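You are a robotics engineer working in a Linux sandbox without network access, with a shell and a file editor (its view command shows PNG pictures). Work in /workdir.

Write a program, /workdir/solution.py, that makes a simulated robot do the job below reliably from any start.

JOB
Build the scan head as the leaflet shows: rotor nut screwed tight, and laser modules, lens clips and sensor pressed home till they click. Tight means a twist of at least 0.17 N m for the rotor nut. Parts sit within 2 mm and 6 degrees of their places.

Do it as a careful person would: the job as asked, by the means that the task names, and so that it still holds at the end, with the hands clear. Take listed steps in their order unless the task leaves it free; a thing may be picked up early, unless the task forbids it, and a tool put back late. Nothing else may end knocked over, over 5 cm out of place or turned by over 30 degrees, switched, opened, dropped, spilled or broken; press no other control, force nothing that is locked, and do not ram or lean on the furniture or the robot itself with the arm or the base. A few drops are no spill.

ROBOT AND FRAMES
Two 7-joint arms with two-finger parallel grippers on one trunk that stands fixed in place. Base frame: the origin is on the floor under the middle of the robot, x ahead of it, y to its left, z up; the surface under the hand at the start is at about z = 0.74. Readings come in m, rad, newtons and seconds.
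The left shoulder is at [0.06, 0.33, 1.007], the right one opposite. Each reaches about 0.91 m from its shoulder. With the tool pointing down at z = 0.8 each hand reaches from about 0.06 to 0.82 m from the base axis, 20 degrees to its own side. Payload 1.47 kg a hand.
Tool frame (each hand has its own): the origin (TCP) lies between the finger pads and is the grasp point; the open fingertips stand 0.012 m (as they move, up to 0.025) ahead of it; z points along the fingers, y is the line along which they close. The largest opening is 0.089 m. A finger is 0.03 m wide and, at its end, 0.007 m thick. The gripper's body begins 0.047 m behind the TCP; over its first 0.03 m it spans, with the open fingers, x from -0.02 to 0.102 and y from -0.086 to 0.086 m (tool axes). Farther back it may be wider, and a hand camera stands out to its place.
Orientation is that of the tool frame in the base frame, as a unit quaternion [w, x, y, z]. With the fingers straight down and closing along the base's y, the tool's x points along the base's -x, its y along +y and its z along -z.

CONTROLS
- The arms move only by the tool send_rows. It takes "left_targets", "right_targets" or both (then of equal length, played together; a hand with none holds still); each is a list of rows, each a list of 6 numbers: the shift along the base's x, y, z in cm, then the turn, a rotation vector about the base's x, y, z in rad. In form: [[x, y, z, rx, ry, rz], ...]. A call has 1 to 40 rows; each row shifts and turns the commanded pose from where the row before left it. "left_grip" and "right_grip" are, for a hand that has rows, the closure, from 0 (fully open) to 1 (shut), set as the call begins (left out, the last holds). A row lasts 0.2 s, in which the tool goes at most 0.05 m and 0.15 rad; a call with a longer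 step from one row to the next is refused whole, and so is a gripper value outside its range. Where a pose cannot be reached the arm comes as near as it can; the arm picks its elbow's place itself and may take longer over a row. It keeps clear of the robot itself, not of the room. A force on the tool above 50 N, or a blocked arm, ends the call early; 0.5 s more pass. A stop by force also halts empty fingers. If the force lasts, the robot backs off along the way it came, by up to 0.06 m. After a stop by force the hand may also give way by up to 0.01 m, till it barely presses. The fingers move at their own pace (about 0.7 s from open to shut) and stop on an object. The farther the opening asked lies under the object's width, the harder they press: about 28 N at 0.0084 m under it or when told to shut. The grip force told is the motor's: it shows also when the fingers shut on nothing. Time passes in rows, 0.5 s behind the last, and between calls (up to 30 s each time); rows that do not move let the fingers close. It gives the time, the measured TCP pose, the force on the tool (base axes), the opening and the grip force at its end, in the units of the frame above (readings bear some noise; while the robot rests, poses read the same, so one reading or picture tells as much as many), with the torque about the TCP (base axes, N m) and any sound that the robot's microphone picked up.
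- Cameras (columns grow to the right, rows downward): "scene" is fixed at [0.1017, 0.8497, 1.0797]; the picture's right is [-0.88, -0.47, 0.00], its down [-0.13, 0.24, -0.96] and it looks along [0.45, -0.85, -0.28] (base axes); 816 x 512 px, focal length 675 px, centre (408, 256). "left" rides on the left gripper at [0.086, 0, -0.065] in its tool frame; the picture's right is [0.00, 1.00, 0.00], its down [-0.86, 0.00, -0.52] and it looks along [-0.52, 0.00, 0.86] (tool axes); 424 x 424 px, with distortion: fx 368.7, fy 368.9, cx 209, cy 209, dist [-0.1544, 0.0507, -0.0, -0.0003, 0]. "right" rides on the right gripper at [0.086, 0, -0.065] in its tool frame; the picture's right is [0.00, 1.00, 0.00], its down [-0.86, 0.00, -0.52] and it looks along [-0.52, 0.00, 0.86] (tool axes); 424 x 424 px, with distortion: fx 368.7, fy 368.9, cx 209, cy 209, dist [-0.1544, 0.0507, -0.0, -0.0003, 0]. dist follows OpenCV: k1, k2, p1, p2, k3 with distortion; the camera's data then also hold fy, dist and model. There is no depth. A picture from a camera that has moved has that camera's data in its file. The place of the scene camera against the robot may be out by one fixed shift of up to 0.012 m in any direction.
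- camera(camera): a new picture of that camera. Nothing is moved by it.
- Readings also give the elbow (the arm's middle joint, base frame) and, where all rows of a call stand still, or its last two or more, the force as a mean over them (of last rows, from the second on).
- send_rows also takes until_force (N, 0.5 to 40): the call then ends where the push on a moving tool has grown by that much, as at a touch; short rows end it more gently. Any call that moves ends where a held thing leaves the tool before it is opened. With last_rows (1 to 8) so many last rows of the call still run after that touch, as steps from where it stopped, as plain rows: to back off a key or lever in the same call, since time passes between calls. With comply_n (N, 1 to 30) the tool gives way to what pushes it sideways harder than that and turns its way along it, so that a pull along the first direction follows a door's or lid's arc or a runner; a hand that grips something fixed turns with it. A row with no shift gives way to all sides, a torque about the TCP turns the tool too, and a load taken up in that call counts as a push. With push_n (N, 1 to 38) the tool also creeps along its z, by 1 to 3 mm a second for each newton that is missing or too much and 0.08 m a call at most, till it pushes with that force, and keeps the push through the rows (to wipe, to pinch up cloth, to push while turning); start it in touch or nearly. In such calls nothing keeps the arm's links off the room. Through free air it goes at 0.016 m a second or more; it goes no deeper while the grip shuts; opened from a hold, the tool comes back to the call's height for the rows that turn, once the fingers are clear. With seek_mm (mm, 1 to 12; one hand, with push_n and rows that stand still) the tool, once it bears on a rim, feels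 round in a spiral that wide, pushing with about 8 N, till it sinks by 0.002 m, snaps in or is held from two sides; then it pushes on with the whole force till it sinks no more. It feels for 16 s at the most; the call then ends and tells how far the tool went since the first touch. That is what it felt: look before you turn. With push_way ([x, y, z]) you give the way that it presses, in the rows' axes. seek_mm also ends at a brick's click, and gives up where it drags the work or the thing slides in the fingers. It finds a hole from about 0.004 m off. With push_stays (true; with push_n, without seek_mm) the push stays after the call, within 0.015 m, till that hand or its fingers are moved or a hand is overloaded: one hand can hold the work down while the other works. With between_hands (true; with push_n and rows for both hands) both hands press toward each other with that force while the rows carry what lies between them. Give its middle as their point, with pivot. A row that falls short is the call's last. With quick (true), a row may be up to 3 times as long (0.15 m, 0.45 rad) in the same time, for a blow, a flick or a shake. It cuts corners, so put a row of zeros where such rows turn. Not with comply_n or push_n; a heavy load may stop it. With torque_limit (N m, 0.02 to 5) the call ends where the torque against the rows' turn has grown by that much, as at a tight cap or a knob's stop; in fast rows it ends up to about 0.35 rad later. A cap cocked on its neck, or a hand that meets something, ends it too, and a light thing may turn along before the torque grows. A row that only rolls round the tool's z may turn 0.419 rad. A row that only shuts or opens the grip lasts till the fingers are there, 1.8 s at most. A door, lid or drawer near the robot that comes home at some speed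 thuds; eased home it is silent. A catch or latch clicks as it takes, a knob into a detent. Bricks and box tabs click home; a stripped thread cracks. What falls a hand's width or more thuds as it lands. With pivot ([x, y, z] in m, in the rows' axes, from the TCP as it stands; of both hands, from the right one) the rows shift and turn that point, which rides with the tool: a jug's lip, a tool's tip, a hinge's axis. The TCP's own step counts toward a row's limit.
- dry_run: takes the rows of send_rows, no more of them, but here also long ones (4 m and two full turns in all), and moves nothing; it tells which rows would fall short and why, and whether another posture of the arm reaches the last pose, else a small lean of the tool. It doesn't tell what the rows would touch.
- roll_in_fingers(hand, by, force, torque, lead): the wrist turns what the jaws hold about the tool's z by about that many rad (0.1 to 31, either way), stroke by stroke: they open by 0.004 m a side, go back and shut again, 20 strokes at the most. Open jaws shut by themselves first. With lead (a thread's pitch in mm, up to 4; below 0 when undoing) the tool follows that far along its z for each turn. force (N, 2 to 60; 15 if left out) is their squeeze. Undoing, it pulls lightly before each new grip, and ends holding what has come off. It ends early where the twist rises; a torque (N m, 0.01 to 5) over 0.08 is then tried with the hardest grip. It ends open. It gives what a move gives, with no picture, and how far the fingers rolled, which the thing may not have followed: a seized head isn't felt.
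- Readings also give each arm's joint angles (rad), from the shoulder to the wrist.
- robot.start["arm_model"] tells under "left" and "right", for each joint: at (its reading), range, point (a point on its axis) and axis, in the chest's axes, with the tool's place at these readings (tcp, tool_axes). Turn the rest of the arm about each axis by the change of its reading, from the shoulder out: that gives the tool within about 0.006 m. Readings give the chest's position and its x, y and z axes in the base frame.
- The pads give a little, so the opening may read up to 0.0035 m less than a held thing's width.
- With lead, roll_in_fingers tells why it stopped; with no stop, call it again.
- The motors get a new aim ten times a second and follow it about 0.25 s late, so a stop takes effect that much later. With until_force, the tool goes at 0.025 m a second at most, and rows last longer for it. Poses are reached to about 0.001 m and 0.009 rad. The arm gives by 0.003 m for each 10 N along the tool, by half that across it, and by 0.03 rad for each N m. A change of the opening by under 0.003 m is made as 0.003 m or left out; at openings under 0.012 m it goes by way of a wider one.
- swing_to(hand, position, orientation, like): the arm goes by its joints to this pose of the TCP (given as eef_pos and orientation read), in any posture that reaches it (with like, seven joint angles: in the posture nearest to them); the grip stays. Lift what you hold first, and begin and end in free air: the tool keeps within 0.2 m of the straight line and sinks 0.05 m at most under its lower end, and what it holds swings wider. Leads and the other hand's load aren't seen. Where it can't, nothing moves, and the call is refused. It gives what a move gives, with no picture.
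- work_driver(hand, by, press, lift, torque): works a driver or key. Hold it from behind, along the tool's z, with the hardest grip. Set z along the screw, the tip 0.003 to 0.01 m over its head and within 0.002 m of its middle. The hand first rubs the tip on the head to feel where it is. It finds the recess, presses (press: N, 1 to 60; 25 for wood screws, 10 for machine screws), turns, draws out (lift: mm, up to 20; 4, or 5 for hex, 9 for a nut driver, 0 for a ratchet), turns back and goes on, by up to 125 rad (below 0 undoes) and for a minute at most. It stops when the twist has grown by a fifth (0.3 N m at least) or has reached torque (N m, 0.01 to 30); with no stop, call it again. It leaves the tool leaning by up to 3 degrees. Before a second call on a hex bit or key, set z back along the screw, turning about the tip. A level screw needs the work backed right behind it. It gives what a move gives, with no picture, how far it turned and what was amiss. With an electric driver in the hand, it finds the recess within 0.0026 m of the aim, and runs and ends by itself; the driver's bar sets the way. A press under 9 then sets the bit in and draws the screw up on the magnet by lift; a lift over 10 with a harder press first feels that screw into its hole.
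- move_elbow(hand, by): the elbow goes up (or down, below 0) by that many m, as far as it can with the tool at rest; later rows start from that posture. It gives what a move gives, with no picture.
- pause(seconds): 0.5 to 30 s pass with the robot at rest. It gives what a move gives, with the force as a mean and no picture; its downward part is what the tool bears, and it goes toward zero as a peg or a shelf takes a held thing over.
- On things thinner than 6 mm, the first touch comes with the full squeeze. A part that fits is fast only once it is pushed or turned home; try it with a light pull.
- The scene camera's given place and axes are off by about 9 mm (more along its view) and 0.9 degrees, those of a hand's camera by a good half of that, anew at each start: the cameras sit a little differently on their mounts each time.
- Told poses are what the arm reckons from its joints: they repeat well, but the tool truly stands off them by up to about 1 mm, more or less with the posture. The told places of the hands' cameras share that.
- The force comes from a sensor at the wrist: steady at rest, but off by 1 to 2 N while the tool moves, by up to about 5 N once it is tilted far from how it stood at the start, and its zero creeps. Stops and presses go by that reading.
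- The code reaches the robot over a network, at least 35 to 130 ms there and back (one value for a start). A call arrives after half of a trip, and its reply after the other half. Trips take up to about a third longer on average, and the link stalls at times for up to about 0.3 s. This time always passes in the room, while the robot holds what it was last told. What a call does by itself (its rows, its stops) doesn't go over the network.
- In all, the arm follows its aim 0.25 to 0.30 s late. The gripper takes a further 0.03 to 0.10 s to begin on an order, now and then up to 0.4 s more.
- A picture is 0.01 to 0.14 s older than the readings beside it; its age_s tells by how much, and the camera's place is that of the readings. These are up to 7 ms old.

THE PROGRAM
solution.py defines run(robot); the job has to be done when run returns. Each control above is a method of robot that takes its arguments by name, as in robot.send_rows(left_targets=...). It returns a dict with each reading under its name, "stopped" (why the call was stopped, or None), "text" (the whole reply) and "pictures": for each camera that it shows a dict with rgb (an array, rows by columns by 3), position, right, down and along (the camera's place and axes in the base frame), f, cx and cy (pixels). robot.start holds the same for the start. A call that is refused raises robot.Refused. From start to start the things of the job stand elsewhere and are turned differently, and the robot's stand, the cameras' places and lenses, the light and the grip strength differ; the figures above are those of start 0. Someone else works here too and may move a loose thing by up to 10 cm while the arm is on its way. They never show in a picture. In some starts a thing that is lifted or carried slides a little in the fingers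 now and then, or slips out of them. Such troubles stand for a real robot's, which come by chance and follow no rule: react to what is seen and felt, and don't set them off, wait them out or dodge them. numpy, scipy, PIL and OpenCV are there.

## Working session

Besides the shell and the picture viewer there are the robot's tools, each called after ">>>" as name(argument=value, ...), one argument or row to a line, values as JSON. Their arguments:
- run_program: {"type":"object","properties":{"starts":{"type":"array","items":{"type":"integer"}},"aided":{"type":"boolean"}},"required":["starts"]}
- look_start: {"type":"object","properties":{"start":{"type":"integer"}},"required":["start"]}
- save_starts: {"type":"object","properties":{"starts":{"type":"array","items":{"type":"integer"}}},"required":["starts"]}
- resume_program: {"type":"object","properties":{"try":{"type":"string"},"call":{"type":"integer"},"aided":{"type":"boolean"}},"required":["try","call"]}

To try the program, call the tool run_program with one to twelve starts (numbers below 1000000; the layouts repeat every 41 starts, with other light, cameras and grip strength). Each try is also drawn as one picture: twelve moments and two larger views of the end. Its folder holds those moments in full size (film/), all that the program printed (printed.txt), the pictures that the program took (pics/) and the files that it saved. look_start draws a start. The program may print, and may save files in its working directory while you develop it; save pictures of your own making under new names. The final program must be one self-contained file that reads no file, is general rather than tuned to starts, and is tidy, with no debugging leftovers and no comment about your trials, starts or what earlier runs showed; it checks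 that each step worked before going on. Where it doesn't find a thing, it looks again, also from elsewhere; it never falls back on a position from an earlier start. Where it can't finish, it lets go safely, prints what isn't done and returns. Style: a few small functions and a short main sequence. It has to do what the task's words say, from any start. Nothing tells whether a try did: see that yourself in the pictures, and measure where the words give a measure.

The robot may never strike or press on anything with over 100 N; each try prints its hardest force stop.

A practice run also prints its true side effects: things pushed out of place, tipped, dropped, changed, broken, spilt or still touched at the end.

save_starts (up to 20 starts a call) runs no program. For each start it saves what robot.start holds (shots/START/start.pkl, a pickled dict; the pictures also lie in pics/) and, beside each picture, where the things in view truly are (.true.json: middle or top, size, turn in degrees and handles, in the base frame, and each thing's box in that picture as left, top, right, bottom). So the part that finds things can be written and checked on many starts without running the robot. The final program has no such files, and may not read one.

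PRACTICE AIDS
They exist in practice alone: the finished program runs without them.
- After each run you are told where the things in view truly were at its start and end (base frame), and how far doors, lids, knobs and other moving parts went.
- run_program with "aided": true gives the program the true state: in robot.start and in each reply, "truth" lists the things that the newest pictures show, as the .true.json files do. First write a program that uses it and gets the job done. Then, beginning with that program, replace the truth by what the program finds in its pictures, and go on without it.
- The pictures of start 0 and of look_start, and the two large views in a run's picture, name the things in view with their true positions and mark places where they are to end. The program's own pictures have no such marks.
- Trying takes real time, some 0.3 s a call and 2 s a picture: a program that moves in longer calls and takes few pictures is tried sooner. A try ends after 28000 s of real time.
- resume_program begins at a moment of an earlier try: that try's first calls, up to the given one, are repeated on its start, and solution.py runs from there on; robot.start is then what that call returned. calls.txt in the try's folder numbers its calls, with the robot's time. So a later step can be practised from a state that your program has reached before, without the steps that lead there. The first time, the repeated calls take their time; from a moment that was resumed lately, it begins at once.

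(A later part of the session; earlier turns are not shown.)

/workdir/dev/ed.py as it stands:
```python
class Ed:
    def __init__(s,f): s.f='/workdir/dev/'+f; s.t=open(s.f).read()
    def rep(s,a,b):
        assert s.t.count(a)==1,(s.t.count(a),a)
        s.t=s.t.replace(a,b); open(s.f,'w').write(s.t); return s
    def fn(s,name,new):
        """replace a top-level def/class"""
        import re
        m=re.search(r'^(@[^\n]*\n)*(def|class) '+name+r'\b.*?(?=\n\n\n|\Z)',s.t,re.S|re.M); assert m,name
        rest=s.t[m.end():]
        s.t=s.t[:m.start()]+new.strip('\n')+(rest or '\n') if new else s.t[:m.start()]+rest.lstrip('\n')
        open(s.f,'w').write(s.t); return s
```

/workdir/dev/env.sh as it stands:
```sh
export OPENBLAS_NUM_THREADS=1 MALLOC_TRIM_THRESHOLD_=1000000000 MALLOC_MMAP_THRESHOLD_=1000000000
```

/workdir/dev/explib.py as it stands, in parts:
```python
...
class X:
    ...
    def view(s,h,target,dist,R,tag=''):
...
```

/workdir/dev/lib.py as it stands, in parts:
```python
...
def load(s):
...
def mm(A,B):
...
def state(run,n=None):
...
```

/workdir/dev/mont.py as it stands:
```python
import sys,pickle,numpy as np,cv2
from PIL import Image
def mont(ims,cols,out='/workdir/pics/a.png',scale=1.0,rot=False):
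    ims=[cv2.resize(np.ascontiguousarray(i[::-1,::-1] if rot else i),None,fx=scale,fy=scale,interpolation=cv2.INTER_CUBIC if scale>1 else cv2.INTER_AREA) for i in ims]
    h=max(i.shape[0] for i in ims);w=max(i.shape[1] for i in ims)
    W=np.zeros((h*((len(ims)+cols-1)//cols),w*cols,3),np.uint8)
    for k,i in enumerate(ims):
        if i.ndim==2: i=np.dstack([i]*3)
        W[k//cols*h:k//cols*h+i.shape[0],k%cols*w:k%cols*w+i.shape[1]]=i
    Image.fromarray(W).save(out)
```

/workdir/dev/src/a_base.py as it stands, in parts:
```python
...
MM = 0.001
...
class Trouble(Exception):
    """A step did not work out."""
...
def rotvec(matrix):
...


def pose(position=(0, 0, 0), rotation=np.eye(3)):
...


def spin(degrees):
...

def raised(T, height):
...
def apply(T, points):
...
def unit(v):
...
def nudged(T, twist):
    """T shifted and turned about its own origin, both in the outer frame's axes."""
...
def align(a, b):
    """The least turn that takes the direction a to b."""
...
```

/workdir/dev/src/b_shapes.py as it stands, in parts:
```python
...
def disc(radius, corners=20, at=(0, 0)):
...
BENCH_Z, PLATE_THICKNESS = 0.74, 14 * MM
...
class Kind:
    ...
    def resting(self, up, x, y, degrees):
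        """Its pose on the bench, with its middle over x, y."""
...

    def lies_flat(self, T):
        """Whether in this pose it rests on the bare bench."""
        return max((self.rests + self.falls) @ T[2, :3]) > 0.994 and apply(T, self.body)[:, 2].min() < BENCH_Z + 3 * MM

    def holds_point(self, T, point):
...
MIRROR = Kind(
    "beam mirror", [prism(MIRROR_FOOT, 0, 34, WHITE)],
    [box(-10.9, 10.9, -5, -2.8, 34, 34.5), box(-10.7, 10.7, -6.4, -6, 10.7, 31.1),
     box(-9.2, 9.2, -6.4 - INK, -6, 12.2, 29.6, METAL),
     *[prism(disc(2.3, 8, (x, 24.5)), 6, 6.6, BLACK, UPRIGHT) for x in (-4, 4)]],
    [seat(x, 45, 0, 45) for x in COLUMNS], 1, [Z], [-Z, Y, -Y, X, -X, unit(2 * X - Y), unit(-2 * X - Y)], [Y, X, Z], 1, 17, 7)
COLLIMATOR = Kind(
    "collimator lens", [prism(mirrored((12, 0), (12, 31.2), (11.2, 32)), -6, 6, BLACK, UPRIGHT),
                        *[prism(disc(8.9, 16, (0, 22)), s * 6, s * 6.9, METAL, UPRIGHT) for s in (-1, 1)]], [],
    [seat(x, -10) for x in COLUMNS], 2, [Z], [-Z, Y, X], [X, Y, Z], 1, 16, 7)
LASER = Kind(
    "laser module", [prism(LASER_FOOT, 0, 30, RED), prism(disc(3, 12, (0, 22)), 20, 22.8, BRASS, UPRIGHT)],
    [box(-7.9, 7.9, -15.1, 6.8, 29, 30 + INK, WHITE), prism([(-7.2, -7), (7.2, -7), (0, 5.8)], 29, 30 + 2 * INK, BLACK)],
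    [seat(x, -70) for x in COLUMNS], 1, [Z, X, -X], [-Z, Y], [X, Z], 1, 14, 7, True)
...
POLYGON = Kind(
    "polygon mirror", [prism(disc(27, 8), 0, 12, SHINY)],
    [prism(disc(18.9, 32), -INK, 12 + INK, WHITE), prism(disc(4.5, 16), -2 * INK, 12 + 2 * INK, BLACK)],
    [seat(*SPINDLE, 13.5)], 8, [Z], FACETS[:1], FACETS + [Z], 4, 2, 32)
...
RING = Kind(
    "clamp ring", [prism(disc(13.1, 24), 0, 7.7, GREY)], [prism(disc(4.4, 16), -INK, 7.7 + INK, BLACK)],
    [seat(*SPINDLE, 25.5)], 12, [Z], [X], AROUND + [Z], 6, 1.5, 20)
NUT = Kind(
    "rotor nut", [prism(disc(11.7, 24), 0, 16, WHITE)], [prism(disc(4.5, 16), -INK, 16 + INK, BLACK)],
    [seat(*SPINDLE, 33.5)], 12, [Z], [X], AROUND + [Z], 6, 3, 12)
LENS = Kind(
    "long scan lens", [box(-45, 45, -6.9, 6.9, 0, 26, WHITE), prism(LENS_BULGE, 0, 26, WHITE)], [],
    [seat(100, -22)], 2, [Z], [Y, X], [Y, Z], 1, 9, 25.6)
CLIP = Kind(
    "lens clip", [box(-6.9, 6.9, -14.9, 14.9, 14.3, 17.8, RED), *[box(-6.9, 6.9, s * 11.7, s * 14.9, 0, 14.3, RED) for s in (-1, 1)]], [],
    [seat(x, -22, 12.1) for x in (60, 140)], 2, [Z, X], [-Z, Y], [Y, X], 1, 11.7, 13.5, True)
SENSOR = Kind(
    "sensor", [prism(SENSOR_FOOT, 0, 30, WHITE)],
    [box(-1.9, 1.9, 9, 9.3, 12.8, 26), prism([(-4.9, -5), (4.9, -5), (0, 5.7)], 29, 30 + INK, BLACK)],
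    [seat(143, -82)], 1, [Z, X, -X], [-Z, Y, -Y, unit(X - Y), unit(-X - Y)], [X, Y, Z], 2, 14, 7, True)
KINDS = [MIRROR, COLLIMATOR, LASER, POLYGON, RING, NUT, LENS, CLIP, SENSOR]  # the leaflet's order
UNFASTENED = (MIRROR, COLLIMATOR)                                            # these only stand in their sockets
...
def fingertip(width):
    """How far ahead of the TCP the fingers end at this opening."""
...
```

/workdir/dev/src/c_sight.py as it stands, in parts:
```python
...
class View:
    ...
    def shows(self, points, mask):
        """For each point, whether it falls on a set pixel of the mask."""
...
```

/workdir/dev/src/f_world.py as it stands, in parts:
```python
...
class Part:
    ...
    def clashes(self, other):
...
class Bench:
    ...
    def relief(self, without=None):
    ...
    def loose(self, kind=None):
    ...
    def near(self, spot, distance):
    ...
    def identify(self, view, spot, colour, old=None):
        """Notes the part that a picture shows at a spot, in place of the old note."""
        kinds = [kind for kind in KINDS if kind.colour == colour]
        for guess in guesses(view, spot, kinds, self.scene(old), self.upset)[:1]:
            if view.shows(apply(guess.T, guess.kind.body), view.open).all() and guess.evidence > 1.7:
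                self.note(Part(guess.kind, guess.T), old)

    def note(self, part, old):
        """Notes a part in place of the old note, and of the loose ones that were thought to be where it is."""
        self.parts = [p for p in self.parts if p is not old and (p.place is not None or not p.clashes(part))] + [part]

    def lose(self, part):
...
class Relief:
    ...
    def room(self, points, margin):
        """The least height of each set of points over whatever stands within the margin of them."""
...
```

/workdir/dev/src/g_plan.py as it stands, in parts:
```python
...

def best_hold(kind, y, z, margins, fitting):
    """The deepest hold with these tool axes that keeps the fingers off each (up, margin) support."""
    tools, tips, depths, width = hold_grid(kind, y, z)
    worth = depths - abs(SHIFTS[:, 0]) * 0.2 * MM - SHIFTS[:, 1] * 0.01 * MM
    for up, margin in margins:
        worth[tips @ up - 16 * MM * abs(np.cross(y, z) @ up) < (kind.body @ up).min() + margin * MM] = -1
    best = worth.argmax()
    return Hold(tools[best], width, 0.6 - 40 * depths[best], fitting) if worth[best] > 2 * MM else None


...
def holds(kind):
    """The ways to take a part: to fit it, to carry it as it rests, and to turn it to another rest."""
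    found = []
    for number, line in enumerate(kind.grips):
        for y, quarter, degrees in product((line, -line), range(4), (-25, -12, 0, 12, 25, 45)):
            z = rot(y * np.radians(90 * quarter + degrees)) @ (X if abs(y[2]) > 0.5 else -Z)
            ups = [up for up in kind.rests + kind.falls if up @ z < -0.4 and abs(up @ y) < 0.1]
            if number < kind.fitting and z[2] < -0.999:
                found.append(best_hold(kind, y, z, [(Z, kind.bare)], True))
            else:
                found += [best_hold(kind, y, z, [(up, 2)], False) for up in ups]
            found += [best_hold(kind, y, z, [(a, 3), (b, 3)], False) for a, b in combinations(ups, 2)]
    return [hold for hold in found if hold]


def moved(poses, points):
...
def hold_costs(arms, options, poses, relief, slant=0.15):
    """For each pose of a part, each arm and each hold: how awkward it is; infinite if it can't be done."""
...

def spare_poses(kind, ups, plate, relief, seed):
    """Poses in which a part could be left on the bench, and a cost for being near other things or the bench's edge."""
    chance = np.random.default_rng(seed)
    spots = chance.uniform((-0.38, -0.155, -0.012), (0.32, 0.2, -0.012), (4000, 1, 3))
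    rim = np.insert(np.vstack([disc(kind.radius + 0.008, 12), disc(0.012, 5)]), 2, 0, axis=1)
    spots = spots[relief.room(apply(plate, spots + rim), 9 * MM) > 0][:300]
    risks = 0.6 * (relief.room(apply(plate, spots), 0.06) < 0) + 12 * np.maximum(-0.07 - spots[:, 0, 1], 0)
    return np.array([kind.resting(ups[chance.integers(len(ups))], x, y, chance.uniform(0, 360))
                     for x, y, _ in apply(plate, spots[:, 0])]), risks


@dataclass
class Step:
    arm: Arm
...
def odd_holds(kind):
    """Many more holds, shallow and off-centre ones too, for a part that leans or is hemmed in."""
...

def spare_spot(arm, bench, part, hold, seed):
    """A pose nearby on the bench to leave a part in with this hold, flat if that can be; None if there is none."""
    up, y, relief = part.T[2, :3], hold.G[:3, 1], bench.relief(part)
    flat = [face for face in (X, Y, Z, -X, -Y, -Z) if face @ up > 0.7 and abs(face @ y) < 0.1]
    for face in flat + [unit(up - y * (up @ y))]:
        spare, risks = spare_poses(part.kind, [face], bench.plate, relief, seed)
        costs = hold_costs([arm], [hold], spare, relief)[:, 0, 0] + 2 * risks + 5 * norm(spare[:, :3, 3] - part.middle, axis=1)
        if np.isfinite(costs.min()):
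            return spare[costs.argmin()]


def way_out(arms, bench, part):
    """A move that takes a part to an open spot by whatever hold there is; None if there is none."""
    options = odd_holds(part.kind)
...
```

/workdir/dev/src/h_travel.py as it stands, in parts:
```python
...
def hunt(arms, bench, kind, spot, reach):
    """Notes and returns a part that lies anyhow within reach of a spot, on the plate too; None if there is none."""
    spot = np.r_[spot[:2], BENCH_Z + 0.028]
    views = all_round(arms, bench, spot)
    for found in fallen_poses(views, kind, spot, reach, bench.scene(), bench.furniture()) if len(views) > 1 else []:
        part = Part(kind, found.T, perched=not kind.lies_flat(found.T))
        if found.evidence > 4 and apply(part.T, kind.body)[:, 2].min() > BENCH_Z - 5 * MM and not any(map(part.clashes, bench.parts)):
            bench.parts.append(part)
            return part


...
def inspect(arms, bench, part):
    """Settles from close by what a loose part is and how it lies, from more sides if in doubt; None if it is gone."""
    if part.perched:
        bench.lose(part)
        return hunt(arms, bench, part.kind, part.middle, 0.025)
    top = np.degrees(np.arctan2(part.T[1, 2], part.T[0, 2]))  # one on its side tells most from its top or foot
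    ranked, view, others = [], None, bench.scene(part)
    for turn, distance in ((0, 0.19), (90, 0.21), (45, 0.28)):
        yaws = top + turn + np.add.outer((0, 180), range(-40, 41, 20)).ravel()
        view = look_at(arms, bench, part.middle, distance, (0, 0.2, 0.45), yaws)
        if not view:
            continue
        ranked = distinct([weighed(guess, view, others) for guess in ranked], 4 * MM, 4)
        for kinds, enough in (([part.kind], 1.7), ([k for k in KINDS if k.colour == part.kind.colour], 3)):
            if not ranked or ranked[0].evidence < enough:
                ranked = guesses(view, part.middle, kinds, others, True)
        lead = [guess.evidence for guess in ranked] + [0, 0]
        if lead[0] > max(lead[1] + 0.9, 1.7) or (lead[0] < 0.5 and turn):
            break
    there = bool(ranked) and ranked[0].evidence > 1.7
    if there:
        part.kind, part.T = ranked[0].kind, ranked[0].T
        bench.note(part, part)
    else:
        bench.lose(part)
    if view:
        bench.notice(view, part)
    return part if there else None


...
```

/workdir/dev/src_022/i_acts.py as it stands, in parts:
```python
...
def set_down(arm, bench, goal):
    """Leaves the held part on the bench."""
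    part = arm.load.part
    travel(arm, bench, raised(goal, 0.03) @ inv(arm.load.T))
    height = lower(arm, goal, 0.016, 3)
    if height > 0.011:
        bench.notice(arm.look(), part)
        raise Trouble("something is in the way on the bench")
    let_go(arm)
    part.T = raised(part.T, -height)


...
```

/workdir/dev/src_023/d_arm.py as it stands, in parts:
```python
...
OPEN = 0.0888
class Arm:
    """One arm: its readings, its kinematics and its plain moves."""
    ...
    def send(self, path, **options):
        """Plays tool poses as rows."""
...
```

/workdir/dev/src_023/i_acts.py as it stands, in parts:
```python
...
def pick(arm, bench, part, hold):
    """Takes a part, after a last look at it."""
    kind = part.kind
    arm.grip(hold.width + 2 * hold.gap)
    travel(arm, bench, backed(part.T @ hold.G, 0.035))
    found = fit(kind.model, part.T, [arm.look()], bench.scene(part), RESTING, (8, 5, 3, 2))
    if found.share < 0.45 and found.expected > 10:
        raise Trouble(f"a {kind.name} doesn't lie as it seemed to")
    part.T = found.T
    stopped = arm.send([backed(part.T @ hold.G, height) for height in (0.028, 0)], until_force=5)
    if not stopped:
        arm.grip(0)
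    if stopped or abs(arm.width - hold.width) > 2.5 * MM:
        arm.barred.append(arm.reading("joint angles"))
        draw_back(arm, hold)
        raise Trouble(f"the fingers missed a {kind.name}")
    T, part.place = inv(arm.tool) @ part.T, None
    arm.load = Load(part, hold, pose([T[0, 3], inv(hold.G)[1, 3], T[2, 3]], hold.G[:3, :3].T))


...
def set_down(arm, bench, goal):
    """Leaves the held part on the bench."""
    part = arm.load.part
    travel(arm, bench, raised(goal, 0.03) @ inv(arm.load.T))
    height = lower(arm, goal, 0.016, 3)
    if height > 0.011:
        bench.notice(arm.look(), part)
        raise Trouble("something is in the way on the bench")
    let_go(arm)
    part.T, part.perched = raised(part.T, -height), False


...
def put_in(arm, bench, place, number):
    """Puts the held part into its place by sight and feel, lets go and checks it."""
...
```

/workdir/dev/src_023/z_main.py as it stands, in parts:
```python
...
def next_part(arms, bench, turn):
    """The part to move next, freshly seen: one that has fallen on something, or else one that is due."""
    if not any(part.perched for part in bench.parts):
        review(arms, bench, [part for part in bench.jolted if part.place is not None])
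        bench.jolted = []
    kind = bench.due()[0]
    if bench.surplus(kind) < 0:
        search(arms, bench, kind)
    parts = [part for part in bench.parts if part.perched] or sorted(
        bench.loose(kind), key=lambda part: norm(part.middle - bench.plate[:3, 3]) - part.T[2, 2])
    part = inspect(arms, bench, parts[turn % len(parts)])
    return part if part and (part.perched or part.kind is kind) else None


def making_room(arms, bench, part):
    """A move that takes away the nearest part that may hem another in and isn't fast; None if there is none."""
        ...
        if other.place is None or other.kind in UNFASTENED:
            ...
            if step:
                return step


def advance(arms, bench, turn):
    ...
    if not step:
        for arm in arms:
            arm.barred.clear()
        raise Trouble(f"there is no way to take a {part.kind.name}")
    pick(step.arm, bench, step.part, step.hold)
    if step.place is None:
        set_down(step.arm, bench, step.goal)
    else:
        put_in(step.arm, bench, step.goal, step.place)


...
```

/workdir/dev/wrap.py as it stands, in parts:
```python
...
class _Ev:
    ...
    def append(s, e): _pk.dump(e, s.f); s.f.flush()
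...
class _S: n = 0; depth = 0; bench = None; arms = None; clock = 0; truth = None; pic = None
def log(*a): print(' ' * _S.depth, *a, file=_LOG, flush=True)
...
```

```bash
sleep 120; cat /tmp/bash_jobs.1000/09a7ce03711d/stdout | tail -3; kill -- -$(cat /tmp/bash_jobs.1000/09a7ce03711d/pid); cd /workdir/dev; . ./env.sh; cat > t29.py <<'E'
from lib import *
for k in (NUT,RING,LENS):
    print(k.name)
    for h in holds(k):
        y,z=h.G[:3,1],h.G[:3,2]
        if y[1]>0.99 and z[0]<=0.01: print('  ',y,z,round(h.cost,2),h.fitting,(h.G[:3,3]+z*fingertip(h.width))*1e3)
E
python t29.py
```

```text
rotor nut 144 ['z>z>z', 'x~x~x~x~x~x~x~x~x LOOP'] 186
long scan lens 84 ['z>z', 'y>x>z>z', 'x>x>z>z'] 15
lens clip 124 ['z>z', 'x>x>z>z', 'Z>Z>y>z>z', 'y>z>z'] 26
rotor nut
   [0. 1. 0.] [ 0.  0. -1.] 0.12 True [0. 0. 3.]
   [0. 1. 0.] [-0.21  0.   -0.98] 0.18 False [-2.58  0.    5.48]
   [0. 1. 0.] [-0.42  0.   -0.91] 0.25 False [-4.05  0.    8.78]
   [0. 1. 0.] [-0.42  0.   -0.91] 0.25 False [ 5.02 -0.    4.56]
   [0. 1. 0.] [-0.71  0.   -0.71] 0.26 False [-8.49  0.   13.66]
   [0. 1. 0.] [-0.71  0.   -0.71] 0.29 False [ 2.12 -0.    4.46]
   [0. 1. 0.] [-0.91  0.   -0.42] 0.23 False [-9.6   0.   16.76]
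   [0. 1. 0.] [-0.91  0.   -0.42] 0.26 False [-2.72  0.    6.73]
   [0. 1. 0.] [-0.98  0.   -0.21] 0.2 False [-6.28  0.    8.71]
   [0. 1. 0.] [-1.  0. -0.] 0.16 False [-9.  0.  8.]
   [0. 1. 0.] [-0.98  0.    0.21] 0.2 False [-6.28  0.    7.29]
   [0. 1. 0.] [-0.91  0.    0.42] 0.26 False [-2.72  0.    9.27]
   [0. 1. 0.] [-0.71  0.    0.71] 0.29 False [ 2.12 -0.   11.54]
   [0. 1. 0.] [-0.42  0.    0.91] 0.25 False [ 5.02 -0.   11.44]
clamp ring
   [0. 1. 0.] [ 0.  0. -1.] 0.41 True [0.   0.   1.85]
   [0. 1. 0.] [-0.42  0.   -0.91] 0.21 False [ 3.45 -0.   -7.69]
   [0. 1. 0.] [-0.71  0.   -0.71] 0.25 False [ 0.71 -0.   -3.93]
   [0. 1. 0.] [-0.91  0.   -0.42] 0.21 False [-4.17  0.   -1.4 ]
   [0. 1. 0.] [-0.98  0.   -0.21] 0.16 False [-7.62  0.    1.21]
   [0. 1. 0.] [-1.  0. -0.] 0.06 False [-11.     0.     3.85]
   [0. 1. 0.] [-0.98  0.    0.21] 0.16 False [-7.62  0.    6.49]
   [0. 1. 0.] [-0.91  0.    0.42] 0.21 False [-4.17  0.    9.1 ]
   [0. 1. 0.] [-0.71  0.    0.71] 0.25 False [ 0.71 -0.   11.63]
   [0. 1. 0.] [-0.42  0.    0.91] 0.21 False [ 3.45 -0.   15.39]
long scan lens
   [0. 1. 0.] [ 0.  0. -1.] 0.0 True [ 0.  0. 10.]
   [0. 1. 0.] [-0.21  0.   -0.98] 0.01 False [-0.62  0.   10.07]
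   [0. 1. 0.] [-0.42  0.   -0.91] 0.0 False [ 0.06  0.   10.76]
   [0. 1. 0.] [-0.42  0.   -0.91] 0.0 False [ 0.06  0.   10.76]
   [0. 1. 0.] [-0.42  0.   -0.91] 0.0 False [ 0.06  0.   10.76]
   [0. 1. 0.] [-0.71  0.   -0.71] 0.01 False [-2.83  0.   14.41]
   [0. 1. 0.] [-0.71  0.   -0.71] 0.0 False [-4.95  0.    6.64]
   [0. 1. 0.] [-0.71  0.   -0.71] 0.01 False [-2.83  0.   14.41]
   [0. 1. 0.] [-0.91  0.   -0.42] 0.01 False [-6.1   0.   18.98]
   [0. 1. 0.] [-0.91  0.   -0.42] 0.01 False [-7.25  0.    9.62]
   [0. 1. 0.] [-0.91  0.   -0.42] 0.01 False [-6.1   0.   18.98]
   [0. 1. 0.] [-0.98  0.   -0.21] 0.0 False [-8.8   0.   11.13]
   [0. 1. 0.] [-1.  0. -0.] 0.02 False [-9.  0. 13.]
   [0. 1. 0.] [-0.98  0.    0.21] 0.0 False [-8.8   0.   14.87]
   [0. 1. 0.] [-0.91  0.    0.42] 0.01 False [-7.25  0.   16.38]
   [0. 1. 0.] [-0.71  0.    0.71] 0.0 False [-4.95  0.   19.36]
   [0. 1. 0.] [-0.42  0.    0.91] 0.0 False [ 0.06  0.   15.24]
```

```bash
cd /workdir/dev; . ./env.sh; cat > e1.py <<'E'
from ed import Ed
g=Ed('src/g_plan.py')
g.fn('spare_poses','''
def spare_poses(kind, ups, plate, relief, seed):
    """Poses in which a part could be left on the bench, and the risk of each: it may be near
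    other things or the bench's edge, or stand on an edge of its own and tip over."""
    chance = np.random.default_rng(seed)
    spots = chance.uniform((-0.38, -0.155, -0.012), (0.32, 0.2, -0.012), (4000, 1, 3))
    rim = np.insert(np.vstack([disc(kind.radius + 0.008, 12), disc(0.012, 5)]), 2, 0, axis=1)
    spots = spots[relief.room(apply(plate, spots + rim), 9 * MM) > 0][:300]
    poses = np.array([kind.resting(ups[chance.integers(len(ups))], x, y, chance.uniform(0, 360))
                      for x, y, _ in apply(plate, spots[:, 0])])
    tippy = (moved(poses, kind.body)[..., 2] < BENCH_Z + 0.01 * MM).sum(1) < 3
    return poses, 0.6 * (relief.room(apply(plate, spots), 0.06) < 0) + 12 * np.maximum(-0.07 - spots[:, 0, 1], 0) + 4 * tippy
''')
g.rep("found += [best_hold(kind, y, z, [(a, 3), (b, 3)], False) for a, b in combinations(ups, 2)]","found += [best_hold(kind, y, z, pair, 3) or best_hold(kind, y, z, pair, 1.5) for pair in combinations(ups, 2)]")
g.rep("best_hold(kind, y, z, [(up, 2)], False)","best_hold(kind, y, z, [up], 2)")
g.rep("best_hold(kind, y, z, [(Z, kind.bare)], True)","best_hold(kind, y, z, [Z], kind.bare, True)")
g.rep('''def best_hold(kind, y, z, margins, fitting):
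    """The deepest hold with these tool axes that keeps the fingers off each (up, margin) support."""''','''def best_hold(kind, y, z, ups, margin, fitting=False):
    """The deepest hold with these tool axes that keeps the fingers so many mm off the bench, for each way up."""''')
g.rep("    for up, margin in margins:","    for up in ups:")
g.rep("    return [hold for hold in found if hold]","    return list({(hold.G.round(5).tobytes(), hold.fitting): hold for hold in found if hold}.values())")
E
python e1.py; timeout 550 python t28.py 023_start17 1
```

```text
beam mirror 310 ['z>z>z', 'Z>x*>Y>z>z', 'y>y>x*>Y>z>z', 'Y>z>z', 'x>z>z', 'X>z>z', "x'>Y>z>z", "X'>Y>z>z"] 165
collimator lens 174 ['z>z>z', 'Z>Z>x>z>z', 'y>z>z', 'x>x>z>z'] 68
laser module 120 ['z>z>z', 'x>y>z>z', 'X>X>y>z>z', 'Z>Z>y>z>z', 'y>z>z'] 45
polygon mirror 112 ['z>z>z', "x'>z>z"] 25
clamp ring 48 ['z~z~z~z~z~z~z~z~z LOOP', 'x~x~x~x~x~x~x~x~x LOOP'] 117
rotor nut 148 ['z>z', 'x>z>z'] 19
long scan lens 76 ['z>z', 'y>y>x>z>z', 'x>z>z'] 21
lens clip 132 ['z>z', 'x>x>z>z', 'Z>y>z>z', 'y>z>z'] 37
```

```bash
cd /workdir/dev; . ./env.sh; cat > t29.py <<'E'
from lib import *
run='023_start17'
S=pickle.load(open(f'/workdir/runs/{run}/states.pkl','rb'))
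arms,b=state(run,min(S))
for k in KINDS[:4]:
    for i,q in enumerate(b.loose(k)[:len(k.seats)]): q.T=b.plate@k.seats[i]; q.place=i
k=RING; p=b.loose(k)[0]; r=b.relief(p)
print(b.plate[:3,3],[(h.cost,h.G[:3,3]) for h in holds(k) if h.fitting][:2])
goals=np.array([b.plate@k.seats[0]@spin(30*i) for i in range(12)])
c=hold_costs(arms,holds(k),goals,r); print(np.isfinite(c).sum((0,2)))
sp,risk=spare_poses(k,[Z],b.plate,r,0); t=time.time(); c=hold_costs(arms,holds(k),sp,r); print(time.time()-t)
ok=np.isfinite(c).any(2); print(ok.sum(0),ok.all(1).sum(), sp[~ok.any(1),:2,3][:5])
print(np.isfinite(c).sum((0,1)))
E
python t29.py
```

```text
[ 0.6  -0.02  0.75] [(np.float64(0.40599999999999997), array([0.  , 0.  , 0.03])), (np.float64(0.40599999999999997), array([0.  , 0.  , 0.03]))]
[  0 132]
2.0944981575012207
[149 104] 23 [[ 0.76  0.19]
 [ 0.78  0.22]
 [ 0.78  0.05]
 [ 0.79 -0.29]
 [ 0.79 -0.25]]
[224 225 216 217 207 206 219   0   0   0   0   0   0   0   0   0   0 216   0   0   0   0   0   0   0   0 218 218 212 217   0   0   0   0   0   0   0   0   0   0   0   0   0   0
   0   0   0   0]
```

```bash
cd /workdir/dev; . ./env.sh; cat > e1.py <<'E'
from ed import Ed
g=Ed('src/g_plan.py')
g.fn('spare_spot','''
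def spare_spot(arm, bench, part, hold, seed):
    """A handy pose nearby on the bench to leave a part in with this hold, flat if that can be; None if there is none."""
    kind, up, y, relief = part.kind, part.T[2, :3], hold.G[:3, 1], bench.relief(part)
    flat = sorted((face for face in [*kind.rests, *kind.falls, -X, -Y, -Z] if face @ up > 0.7 and abs(face @ y) < 0.1),
                  key=lambda face: -face @ up)
    for face in flat[:1] + [unit(up - y * (up @ y))]:
        spare, risks = spare_poses(kind, [face], bench.plate, relief, seed)
        costs = hold_costs([arm], [hold], spare, relief)[:, 0, 0] + 2 * risks + 5 * norm(spare[:, :3, 3] - part.middle, axis=1)
        costs += 30 * np.maximum(norm(spare[:, :2, 3] - arm.shoulder[:2], axis=1) - 0.58, 0)
        if np.isfinite(costs.min()):
            return spare[costs.argmin()]
''')
z=Ed('src/z_main.py')
z.fn('making_room','''
def carry_out(bench, step):
    pick(step.arm, bench, step.part, step.hold)
    if step.place is None:
        set_down(step.arm, bench, step.goal)
    else:
        put_in(step.arm, bench, step.goal, step.place)


def making_room(arms, bench, part):
    """Takes away the parts that hem another in and aren't fast, till there is a way out for it; returns that."""
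    for other in sorted(bench.near(part.middle, part.kind.radius + 0.04), key=lambda p: norm(p.middle - part.middle))[1:]:
        if other in bench.parts and other.place is None:
            other = inspect(arms, bench, other)
        if other in bench.parts and (other.place is None or other.kind in UNFASTENED) and not way_out(arms, bench, part):
            step = way_out(arms, bench, other)
            if step:
                carry_out(bench, step)
    return part in bench.parts and way_out(arms, bench, part)
''')
z.rep('''        for arm in arms:
            arm.barred.clear()
        raise Trouble(f"there is no way to take a {part.kind.name}")
    pick(step.arm, bench, step.part, step.hold)
    if step.place is None:
        set_down(step.arm, bench, step.goal)
    else:
        put_in(step.arm, bench, step.goal, step.place)
''','''        for arm in arms:
            arm.barred.clear()
        raise Trouble(f"there is no way to take a {part.kind.name}")
    carry_out(bench, step)
''')
E
python e1.py; python - <<'E'
import re
print(open('/workdir/dev/src/g_plan.py').read().split('def spare_spot')[1][:200])
E
cat > t30.py <<'E'
# Monte Carlo: dropped parts touching obstacles -> is there any hold?
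from lib import *
rng=np.random.default_rng(int(sys.argv[1])); res={}
for run in sys.argv[2:]:
  S=pickle.load(open(f'/workdir/runs/{run}/states.pkl','rb')); arms,b=state(run,min(S))
  for k in KINDS:
    L=b.loose(k); p=L[0]; r=b.relief(p); T0=p.T
    if k in (MIRROR,LASER,CLIP,SENSOR,COLLIMATOR,POLYGON):
      for trial in range(12 if k is LASER else 4):
        while True:
            p.T=spare_poses(k,(k.rests+k.falls)[:5],b.plate,r,int(rng.integers(1e6)))[0][0]
            a=rng.uniform(0,7); d=np.array([np.cos(a),np.sin(a),0])*MM; hit=False
            for i in range(90):
                if r.room(apply(pose(d)@p.T,k.outline)+Z*.001,0)<0: hit=True; break
                p.T=pose(d)@p.T
            if hit and apply(inv(b.plate),p.middle)[1]>-.19: break
        P=apply(pose(d)@p.T,k.outline); q=P[r.room(P[:,None]+Z*.001,0).argmin()]; ql=apply(inv(b.plate),q)
        what='plate' if abs(ql[0])<.17 and abs(ql[1])<.11 else 'part' if any(norm((o.middle-q)[:2])<o.kind.radius+.002 for o in b.parts if o is not p) else 'furn'
        c=hold_costs(arms,odd_holds(k),p.T[None],r,0.7).min(); c0=hold_costs(arms,holds(k),p.T[None],r).min()
        res.setdefault((k.name,what),[]).append('.' if np.isfinite(c0) else 'o' if c<1.2 else 's' if np.isfinite(c) else 'X')
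    for i,q in enumerate(L[:len(k.seats)]): q.T=b.plate@k.seats[i]; q.place=i
for k in sorted(res): print(k,''.join(sorted(res[k])))
E
timeout 570 python t30.py 0 023_start17 023_start15 023_start19 023_start18 023_start16 023_start20
```

```text
(arm, bench, part, hold, seed):
    """A handy pose nearby on the bench to leave a part in with this hold, flat if that can be; None if there is none."""
    kind, up, y, relief = part.kind, part.T[2,Traceback (most recent call last):
  File "/workdir/dev/t30.py", line 7, in <module>
    L=b.loose(k); p=L[0]; r=b.relief(p); T0=p.T
                    ~^^^
IndexError: list index out of range
```

```bash
cd /workdir/dev; . ./env.sh; sed -i 's/    L=b.loose(k); p=L\[0\]; r=b.relief(p); T0=p.T/    L=b.loose(k)\n    if not L: continue\n    p=L[0]; r=b.relief(p)/' t30.py; grep -h "^ *found" /workdir/runs/02[0-3]*/log.txt | sort | uniq -c; timeout 570 python t30.py 0 023_start17 023_start15 023_start19 023_start18 023_start16 023_start20
```

```text
      1  found [4, 4, 4, 1, 1, 1, 1, 1, 1]
     14  found [4, 4, 4, 1, 1, 1, 1, 2, 1]
      1  found [4, 5, 4, 1, 1, 0, 1, 2, 1]
      3  found [4, 5, 4, 1, 1, 1, 1, 2, 1]
      1  found [4, 6, 4, 1, 1, 1, 1, 1, 1]
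('beam mirror', 'furn') .
('beam mirror', 'part') ...........Xos
('beam mirror', 'plate') .....XXXo
('collimator lens', 'furn') ...Xosss
('collimator lens', 'part') ....oooo
('collimator lens', 'plate') ......oo
('laser module', 'furn') ........Xoooosss
('laser module', 'part') ......................ooooossssssss
('laser module', 'plate') ...............ooooss
('lens clip', 'furn') .......Xs
('lens clip', 'part') .X
('lens clip', 'plate') ........XXoos
('polygon mirror', 'furn') .............o
('polygon mirror', 'part') ....
('polygon mirror', 'plate') ......
('sensor', 'furn') ...XXss
('sensor', 'plate') ................o
```

```bash
cd /workdir/dev; . ./env.sh; cat > e1.py <<'E'
from ed import Ed
b=Ed('src/b_shapes.py')
b.rep('''    def lies_flat(self, T):
        """Whether in this pose it rests on the bare bench."""
        return max((self.rests + self.falls) @ T[2, :3]) > 0.994 and apply(T, self.body)[:, 2].min() < BENCH_Z + 3 * MM
''','''    def settled(self, T):
        """The pose in which it rests on the bare bench, if there is one close to this; else None."""
        up, middle = max(self.rests + self.falls, key=lambda up: up @ T[2, :3]), apply(T, self.middle)
        turn = rotvec(align(T[:3, :3] @ up, Z) @ T[:3, :3] @ align(up, Z).T)
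        flat = self.resting(up, *middle[:2], np.degrees(turn[2]))
        return flat if up @ T[2, :3] > 0.994 and norm(apply(flat, self.middle) - middle) < 3 * MM else None
''')
f=Ed('src/f_world.py')
f.rep('''            if view.shows(apply(guess.T, guess.kind.body), view.open).all() and guess.evidence > 1.7:
                self.note(Part(guess.kind, guess.T), old)

    def note(self, part, old):
        """Notes a part in place of the old note, and of the loose ones that were thought to be where it is."""
        self.parts = [p for p in self.parts if p is not old and (p.place is not None or not p.clashes(part))] + [part]
''','''            part, others = Part(guess.kind, guess.T), [p for p in self.parts if p is not old]
            whole = view.shows(apply(guess.T, guess.kind.body), view.open).all()
            if whole and guess.evidence > 1.7 and not any(map(part.clashes, others)):
                self.parts = others + [part]
''')
h=Ed('src/h_travel.py')
h.rep('''        bench.note(part, part)
''','''        bench.parts = [p for p in bench.parts if p is part or p.place is not None or not p.clashes(part)]
''')
h.rep('''        part = Part(kind, found.T, perched=not kind.lies_flat(found.T))
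''','''        flat = kind.settled(found.T)
        part = Part(kind, found.T, perched=True) if flat is None else Part(kind, flat)
''')
i=Ed('src/i_acts.py')
i.rep('''    if found.share < 0.45 and found.expected > 10:
        raise''','''    part.place, part.perched = None, True  # in doubt, till it is in the hand
    if found.share < 0.45 and found.expected > 10:
        raise''')
i.rep("    T, part.place = inv(arm.tool) @ part.T, None\n","    T, part.perched = inv(arm.tool) @ part.T, False\n")
i.rep("    part.T, part.perched = raised(part.T, -height), False","    part.T = raised(part.T, -height)")
z=Ed('src/z_main.py')
z.rep('''    if not any(part.perched for part in bench.parts):
''','''    if bench.jolted and not any(part.perched for part in bench.parts):
''')
E
python e1.py; cat > x3.py <<'E'
_swing = Arm.swing
_rng = None
_left = {}
def _dropping(arm, goal, joints):
    global _rng
    _rng = _rng or np.random.default_rng(int(_S.bench.plate[0, 3] * 1e7) if _S.bench else 0)
    stopped = _swing(arm, goal, joints)
    if arm.load and not stopped:
        kind = arm.load.part.kind; early = KINDS.index(kind) < 3
        if _rng.random() < (0.07 if early else 0.3) and _left.setdefault(kind, 1):
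            _left[kind] -= 1
            log('INJECT drop', kind.name, (arm.tool @ arm.load.T)[:3, 3] * 1e3)
            way = np.r_[_rng.normal(0, .005, 2), 0]
            arm.send([pose(way * k) @ arm.aim for k in (1, 2)], **{arm.side + '_grip': float(max(0, 1 - (arm.width + .012) / OPEN))})
            return 'injected drop'
    return stopped
Arm.swing = _dropping
E
cat > t29.py <<'E'
from lib import *
rng=np.random.default_rng(0)
for k in KINDS:
    for up in k.rests+k.falls:
        T=k.resting(up,.5,.1,rng.uniform(0,360)); U=nudged(T,np.r_[0,0,.001,rng.normal(0,.02,2),0]); S=k.settled(U)
        assert abs(mm(S,T)).max()<1.5,(k.name,up,mm(S,T))
print('ok')
E
python t29.py; python t7.py 0 3 7 2>&1 | tail -8 | cut -c1-200; ./build.sh dev x3.py
```

```text
ok
0 [4, 4, 4, 1, 1, 1, 1, 2, 1] miss [] minev 0 11
3 [4, 4, 4, 1, 1, 1, 1, 2, 1] miss [] minev 0 12
7 [4, 4, 4, 1, 1, 1, 1, 2, 1] miss [] minev 0 9
1612 ../solution.py
```

>>> run_program(
  starts=[21,22,23,24,25,26],
  aided=true,
)

```text
start 21: the program ran to its end; ended at 3415 s after 1378 calls; force stops 0; side effects: none; picture: runs/024_start21/film.png
truly, at the start (base frame, m): collimator lens middle [0.544, 0.081, 0.756], turned 23.0 degrees; beam mirror middle [0.505, 0.202, 0.757], turned 144.0 degrees; collimator lens middle [0.702, -0.052, 0.756], turned 84.0 degrees; beam mirror middle [0.396, -0.12, 0.757], turned 28.0 degrees; collimator lens middle [0.4, -0.036, 0.756], turned 10.0 degrees; beam mirror middle [0.703, 0.052, 0.757], turned 163.0 degrees; collimator lens middle [0.383, 0.037, 0.756], turned -114.0 degrees; beam mirror middle [0.578, 0.198, 0.757], turned 18.0 degrees; polygon mirror middle [0.668, -0.33, 0.746], turned 178.0 degrees; clamp ring middle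 [0.392, -0.175, 0.744], turned 16.0 degrees; long scan lens middle [0.477, -0.443, 0.753], turned 18.0 degrees; laser module middle [0.383, 0.273, 0.75], turned -76.0 degrees; laser module middle [0.431, 0.108, 0.75], turned -99.0 degrees; laser module middle [0.693, 0.111, 0.75], turned 19.0 degrees; laser module middle [0.649, 0.22, 0.75], turned 179.0 degrees; rotor nut middle [0.491, -0.357, 0.748], turned 133.0 degrees
truly, at the end (base frame, m): collimator lens middle [0.54, -0.135, 0.77], turned -90.0 degrees; beam mirror middle [0.595, -0.085, 0.771], turned -45.0 degrees; collimator lens middle [0.54, -0.035, 0.77], turned -90.0 degrees; beam mirror middle [0.595, -0.135, 0.771], turned -45.0 degrees; collimator lens middle [0.54, -0.085, 0.77], turned -90.0 degrees; beam mirror middle [0.595, 0.015, 0.771], turned -45.0 degrees; collimator lens middle [0.54, 0.015, 0.77], turned 90.0 degrees; beam mirror middle [0.595, -0.035, 0.771], turned -45.0 degrees; polygon mirror middle [0.612, -0.225, 0.774], turned 45.0 degrees; clamp ring middle [0.612, -0.225, 0.784], turned -77.0 degrees; long scan lens middle [0.528, -0.219, 0.767], turned 90.0 degrees; laser module middle [0.481, -0.085, 0.769], turned -91.0 degrees; laser module middle [0.481, -0.134, 0.77], turned -90.0 degrees; laser module middle [0.482, 0.015, 0.769], turned -90.0 degrees; laser module middle [0.482, -0.035, 0.769], turned -90.0 degrees; rotor nut middle [0.612, -0.225, 0.796], turned -129.0 degrees
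seated [4, 4, 4, 1, 1, 1, 1, 2, 1] real 3481

start 22: the program ran to its end; ended at 3121 s after 1281 calls; force stops 0; side effects: none; picture: runs/024_start22/film.png
truly, at the start (base frame, m): collimator lens middle [0.326, 0.064, 0.756], turned 110.0 degrees; beam mirror middle [0.485, 0.127, 0.757], turned -119.0 degrees; collimator lens middle [0.532, 0.162, 0.756], turned -126.0 degrees; beam mirror middle [0.351, -0.172, 0.757], turned -131.0 degrees; collimator lens middle [0.604, 0.181, 0.756], turned 115.0 degrees; beam mirror middle [0.397, 0.232, 0.757], turned -151.0 degrees; collimator lens middle [0.671, -0.091, 0.756], turned -67.0 degrees; beam mirror middle [0.644, 0.243, 0.757], turned -13.0 degrees; polygon mirror middle [0.338, -0.105, 0.746], turned 154.0 degrees; clamp ring middle [0.652, -0.187, 0.744], turned -81.0 degrees; long scan lens middle [0.695, -0.415, 0.753], turned -128.0 degrees; laser module middle [0.397, 0.085, 0.75], turned -18.0 degrees; laser module middle [0.63, 0.1, 0.75], turned -158.0 degrees; laser module middle [0.42, 0.162, 0.75], turned -88.0 degrees; laser module middle [0.694, 0.157, 0.75], turned -175.0 degrees; rotor nut middle [0.652, -0.505, 0.748], turned -137.0 degrees
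truly, at the end (base frame, m): collimator lens middle [0.489, 0.015, 0.77], turned -90.0 degrees; beam mirror middle [0.544, 0.015, 0.771], turned -45.0 degrees; collimator lens middle [0.489, -0.035, 0.77], turned 90.0 degrees; beam mirror middle [0.545, -0.135, 0.771], turned -46.0 degrees; collimator lens middle [0.489, -0.085, 0.77], turned -90.0 degrees; beam mirror middle [0.544, -0.035, 0.771], turned -45.0 degrees; collimator lens middle [0.489, -0.135, 0.77], turned -90.0 degrees; beam mirror middle [0.544, -0.085, 0.771], turned -45.0 degrees; polygon mirror middle [0.562, -0.225, 0.774], turned -90.0 degrees; clamp ring middle [0.562, -0.225, 0.784], turned 20.0 degrees; long scan lens middle [0.478, -0.22, 0.767], turned -90.0 degrees; laser module middle [0.43, 0.015, 0.769], turned -90.0 degrees; laser module middle [0.431, -0.035, 0.769], turned -90.0 degrees; laser module middle [0.431, -0.135, 0.769], turned -90.0 degrees; laser module middle [0.431, -0.085, 0.769], turned -90.0 degrees; rotor nut middle [0.562, -0.225, 0.796], turned -35.0 degrees
seated [4, 4, 4, 1, 1, 1, 1, 2, 1] real 3365

start 23: the program ran to its end; ended at 3144 s after 1140 calls; force stops 0; side effects: none; picture: runs/024_start23/film.png
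truly, at the start (base frame, m): collimator lens middle [0.505, 0.239, 0.756], turned -26.0 degrees; beam mirror middle [0.359, 0.317, 0.757], turned -157.0 degrees; collimator lens middle [0.364, 0.373, 0.756], turned 135.0 degrees; beam mirror middle [0.64, 0.142, 0.757], turned 102.0 degrees; collimator lens middle [0.334, 0.011, 0.756], turned -78.0 degrees; beam mirror middle [0.58, 0.363, 0.757], turned 55.0 degrees; collimator lens middle [0.54, 0.281, 0.756], turned -124.0 degrees; beam mirror middle [0.357, 0.193, 0.757], turned -151.0 degrees; polygon mirror middle [0.578, -0.28, 0.746], turned 8.0 degrees; clamp ring middle [0.532, -0.171, 0.744], turned -104.0 degrees; long scan lens middle [0.386, -0.3, 0.753], turned 124.0 degrees; laser module middle [0.396, 0.25, 0.75], turned -7.0 degrees; laser module middle [0.426, 0.305, 0.75], turned 160.0 degrees; laser module middle [0.664, 0.205, 0.75], turned -61.0 degrees; laser module middle [0.654, 0.329, 0.75], turned -94.0 degrees; rotor nut middle [0.648, -0.228, 0.748], turned -131.0 degrees
truly, at the end (base frame, m): collimator lens middle [0.49, 0.165, 0.77], turned 89.0 degrees; beam mirror middle [0.545, 0.065, 0.771], turned -45.0 degrees; collimator lens middle [0.49, 0.065, 0.77], turned -90.0 degrees; beam mirror middle [0.545, 0.165, 0.771], turned -45.0 degrees; collimator lens middle [0.49, 0.015, 0.77], turned 90.0 degrees; beam mirror middle [0.545, 0.015, 0.771], turned -45.0 degrees; collimator lens middle [0.49, 0.115, 0.77], turned 90.0 degrees; beam mirror middle [0.545, 0.115, 0.771], turned -45.0 degrees; polygon mirror middle [0.562, -0.075, 0.774], turned -90.0 degrees; clamp ring middle [0.562, -0.075, 0.784], turned 65.0 degrees; long scan lens middle [0.478, -0.07, 0.767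], turned -90.0 degrees; laser module middle [0.431, 0.115, 0.77], turned -90.0 degrees; laser module middle [0.432, 0.015, 0.769], turned -91.0 degrees; laser module middle [0.431, 0.165, 0.769], turned -90.0 degrees; laser module middle [0.432, 0.065, 0.769], turned -90.0 degrees; rotor nut middle [0.562, -0.075, 0.796], turned -23.0 degrees
seated [4, 4, 4, 1, 1, 1, 1, 2, 1] real 3673

start 24: the program ran to its end; ended at 2376 s after 1010 calls; force stops 0; side effects: none; picture: runs/024_start24/film.png
truly, at the start (base frame, m): collimator lens middle [0.58, 0.251, 0.756], turned -6.0 degrees; beam mirror middle [0.655, 0.301, 0.757], turned 56.0 degrees; collimator lens middle [0.804, 0.14, 0.756], turned 103.0 degrees; beam mirror middle [0.445, -0.086, 0.757], turned -42.0 degrees; collimator lens middle [0.455, 0.024, 0.756], turned 172.0 degrees; beam mirror middle [0.539, 0.188, 0.757], turned -78.0 degrees; collimator lens middle [0.818, 0.219, 0.756], turned -15.0 degrees; beam mirror middle [0.776, 0.099, 0.757], turned 3.0 degrees; polygon mirror middle [0.633, -0.264, 0.746], turned -89.0 degrees; clamp ring middle [0.708, -0.252, 0.744], turned -176.0 degrees; long scan lens middle [0.551, -0.25, 0.753], turned 70.0 degrees; laser module middle [0.896, 0.228, 0.75], turned 43.0 degrees; laser module middle [0.431, 0.107, 0.75], turned -9.0 degrees; laser module middle [0.729, 0.332, 0.75], turned -136.0 degrees; laser module middle [0.489, 0.209, 0.75], turned 91.0 degrees; rotor nut middle [0.755, -0.336, 0.748], turned 10.0 degrees
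truly, at the end (base frame, m): collimator lens middle [0.59, 0.114, 0.77], turned 90.0 degrees; beam mirror middle [0.644, 0.014, 0.771], turned -46.0 degrees; collimator lens middle [0.589, 0.064, 0.77], turned -91.0 degrees; beam mirror middle [0.643, -0.037, 0.771], turned -46.0 degrees; collimator lens middle [0.589, 0.014, 0.77], turned 89.0 degrees; beam mirror middle [0.645, 0.114, 0.771], turned -46.0 degrees; collimator lens middle [0.588, -0.036, 0.77], turned -91.0 degrees; beam mirror middle [0.644, 0.063, 0.771], turned -46.0 degrees; polygon mirror middle [0.659, -0.126, 0.774], turned -91.0 degrees; clamp ring middle [0.659, -0.126, 0.784], turned -164.0 degrees; long scan lens middle [0.575, -0.121, 0.767], turned -91.0 degrees; laser module middle [0.53, -0.035, 0.769], turned -91.0 degrees; laser module middle [0.531, 0.065, 0.769], turned -91.0 degrees; laser module middle [0.53, 0.015, 0.769], turned -91.0 degrees; laser module middle [0.531, 0.115, 0.769], turned -91.0 degrees; rotor nut middle [0.659, -0.126, 0.796], turned 23.0 degrees
seated [4, 4, 4, 1, 1, 1, 1, 2, 1] real 2530

start 25: the program ran to its end; ended at 2402 s after 1024 calls; force stops 0; side effects: none; picture: runs/024_start25/film.png
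truly, at the start (base frame, m): collimator lens middle [0.778, 0.371, 0.756], turned 88.0 degrees; beam mirror middle [0.54, 0.234, 0.757], turned 159.0 degrees; collimator lens middle [0.449, 0.114, 0.756], turned 12.0 degrees; beam mirror middle [0.741, 0.211, 0.757], turned 99.0 degrees; collimator lens middle [0.664, 0.324, 0.756], turned -105.0 degrees; beam mirror middle [0.811, 0.301, 0.757], turned 57.0 degrees; collimator lens middle [0.576, 0.287, 0.756], turned 114.0 degrees; beam mirror middle [0.663, 0.364, 0.757], turned -159.0 degrees; polygon mirror middle [0.738, -0.366, 0.746], turned -174.0 degrees; clamp ring middle [0.429, -0.069, 0.744], turned -129.0 degrees; long scan lens middle [0.7, -0.259, 0.753], turned -166.0 degrees; laser module middle [0.691, 0.248, 0.75], turned -84.0 degrees; laser module middle [0.553, 0.369, 0.75], turned -152.0 degrees; laser module middle [0.515, 0.284, 0.75], turned -155.0 degrees; laser module middle [0.8, 0.106, 0.75], turned -170.0 degrees; rotor nut middle [0.49, -0.246, 0.748], turned 121.0 degrees
truly, at the end (base frame, m): collimator lens middle [0.59, 0.015, 0.77], turned -90.0 degrees; beam mirror middle [0.645, 0.165, 0.771], turned -45.0 degrees; collimator lens middle [0.59, 0.165, 0.77], turned 90.0 degrees; beam mirror middle [0.645, 0.115, 0.771], turned -45.0 degrees; collimator lens middle [0.59, 0.065, 0.77], turned 90.0 degrees; beam mirror middle [0.645, 0.065, 0.771], turned -45.0 degrees; collimator lens middle [0.59, 0.115, 0.77], turned -90.0 degrees; beam mirror middle [0.645, 0.015, 0.771], turned -45.0 degrees; polygon mirror middle [0.661, -0.075, 0.774], turned -135.0 degrees; clamp ring middle [0.662, -0.075, 0.784], turned 127.0 degrees; long scan lens middle [0.578, -0.07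, 0.767], turned 90.0 degrees; laser module middle [0.531, 0.065, 0.769], turned -90.0 degrees; laser module middle [0.531, 0.015, 0.77], turned -90.0 degrees; laser module middle [0.531, 0.115, 0.77], turned -90.0 degrees; laser module middle [0.532, 0.165, 0.769], turned -90.0 degrees; rotor nut middle [0.662, -0.075, 0.796], turned -120.0 degrees
seated [4, 4, 4, 1, 1, 1, 1, 2, 1] real 2550

start 26: the program ran to its end; ended at 2904 s after 1204 calls; force stops 0; side effects: none; picture: runs/024_start26/film.png
truly, at the start (base frame, m): collimator lens middle [0.563, 0.182, 0.756], turned 74.0 degrees; beam mirror middle [0.44, 0.249, 0.757], turned -137.0 degrees; collimator lens middle [0.557, 0.271, 0.756], turned -59.0 degrees; beam mirror middle [0.54, 0.227, 0.757], turned 120.0 degrees; collimator lens middle [0.692, 0.218, 0.756], turned 3.0 degrees; beam mirror middle [0.703, 0.164, 0.757], turned 176.0 degrees; collimator lens middle [0.68, 0.282, 0.756], turned -54.0 degrees; beam mirror middle [0.371, 0.171, 0.757], turned 35.0 degrees; polygon mirror middle [0.7, -0.328, 0.746], turned -103.0 degrees; clamp ring middle [0.435, -0.385, 0.744], turned -70.0 degrees; long scan lens middle [0.465, -0.235, 0.753], turned -164.0 degrees; laser module middle [0.533, 0.326, 0.75], turned -9.0 degrees; laser module middle [0.4, 0.09, 0.75], turned -130.0 degrees; laser module middle [0.737, 0.324, 0.75], turned 138.0 degrees; laser module middle [0.64, 0.213, 0.75], turned 84.0 degrees; rotor nut middle [0.547, -0.35, 0.748], turned 85.0 degrees
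truly, at the end (base frame, m): collimator lens middle [0.54, 0.115, 0.77], turned -89.0 degrees; beam mirror middle [0.595, -0.035, 0.771], turned -45.0 degrees; collimator lens middle [0.54, 0.015, 0.77], turned 90.0 degrees; beam mirror middle [0.595, 0.065, 0.771], turned -45.0 degrees; collimator lens middle [0.54, 0.065, 0.77], turned -91.0 degrees; beam mirror middle [0.595, 0.115, 0.771], turned -45.0 degrees; collimator lens middle [0.54, -0.035, 0.77], turned 90.0 degrees; beam mirror middle [0.595, 0.015, 0.771], turned -45.0 degrees; polygon mirror middle [0.612, -0.125, 0.774], turned -132.0 degrees; clamp ring middle [0.435, -0.385, 0.744], turned -70.0 degrees; long scan lens middle [0.465, -0.235, 0.753], turned -164.0 degrees; laser module middle [0.481, 0.065, 0.769], turned -90.0 degrees; laser module middle [0.482, 0.115, 0.769], turned -89.0 degrees; laser module middle [0.482, -0.035, 0.769], turned -91.0 degrees; laser module middle [0.482, 0.015, 0.769], turned -90.0 degrees; rotor nut middle [0.547, -0.35, 0.748], turned 85.0 degrees
Stopped: a polygon mirror could not be put in. Not put in: polygon mirror, clamp ring, rotor nut, long scan lens, lens clip, lens clip, sensor
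seated [4, 4, 4, 0, 0, 0, 0, 0, 0] real 3229
```

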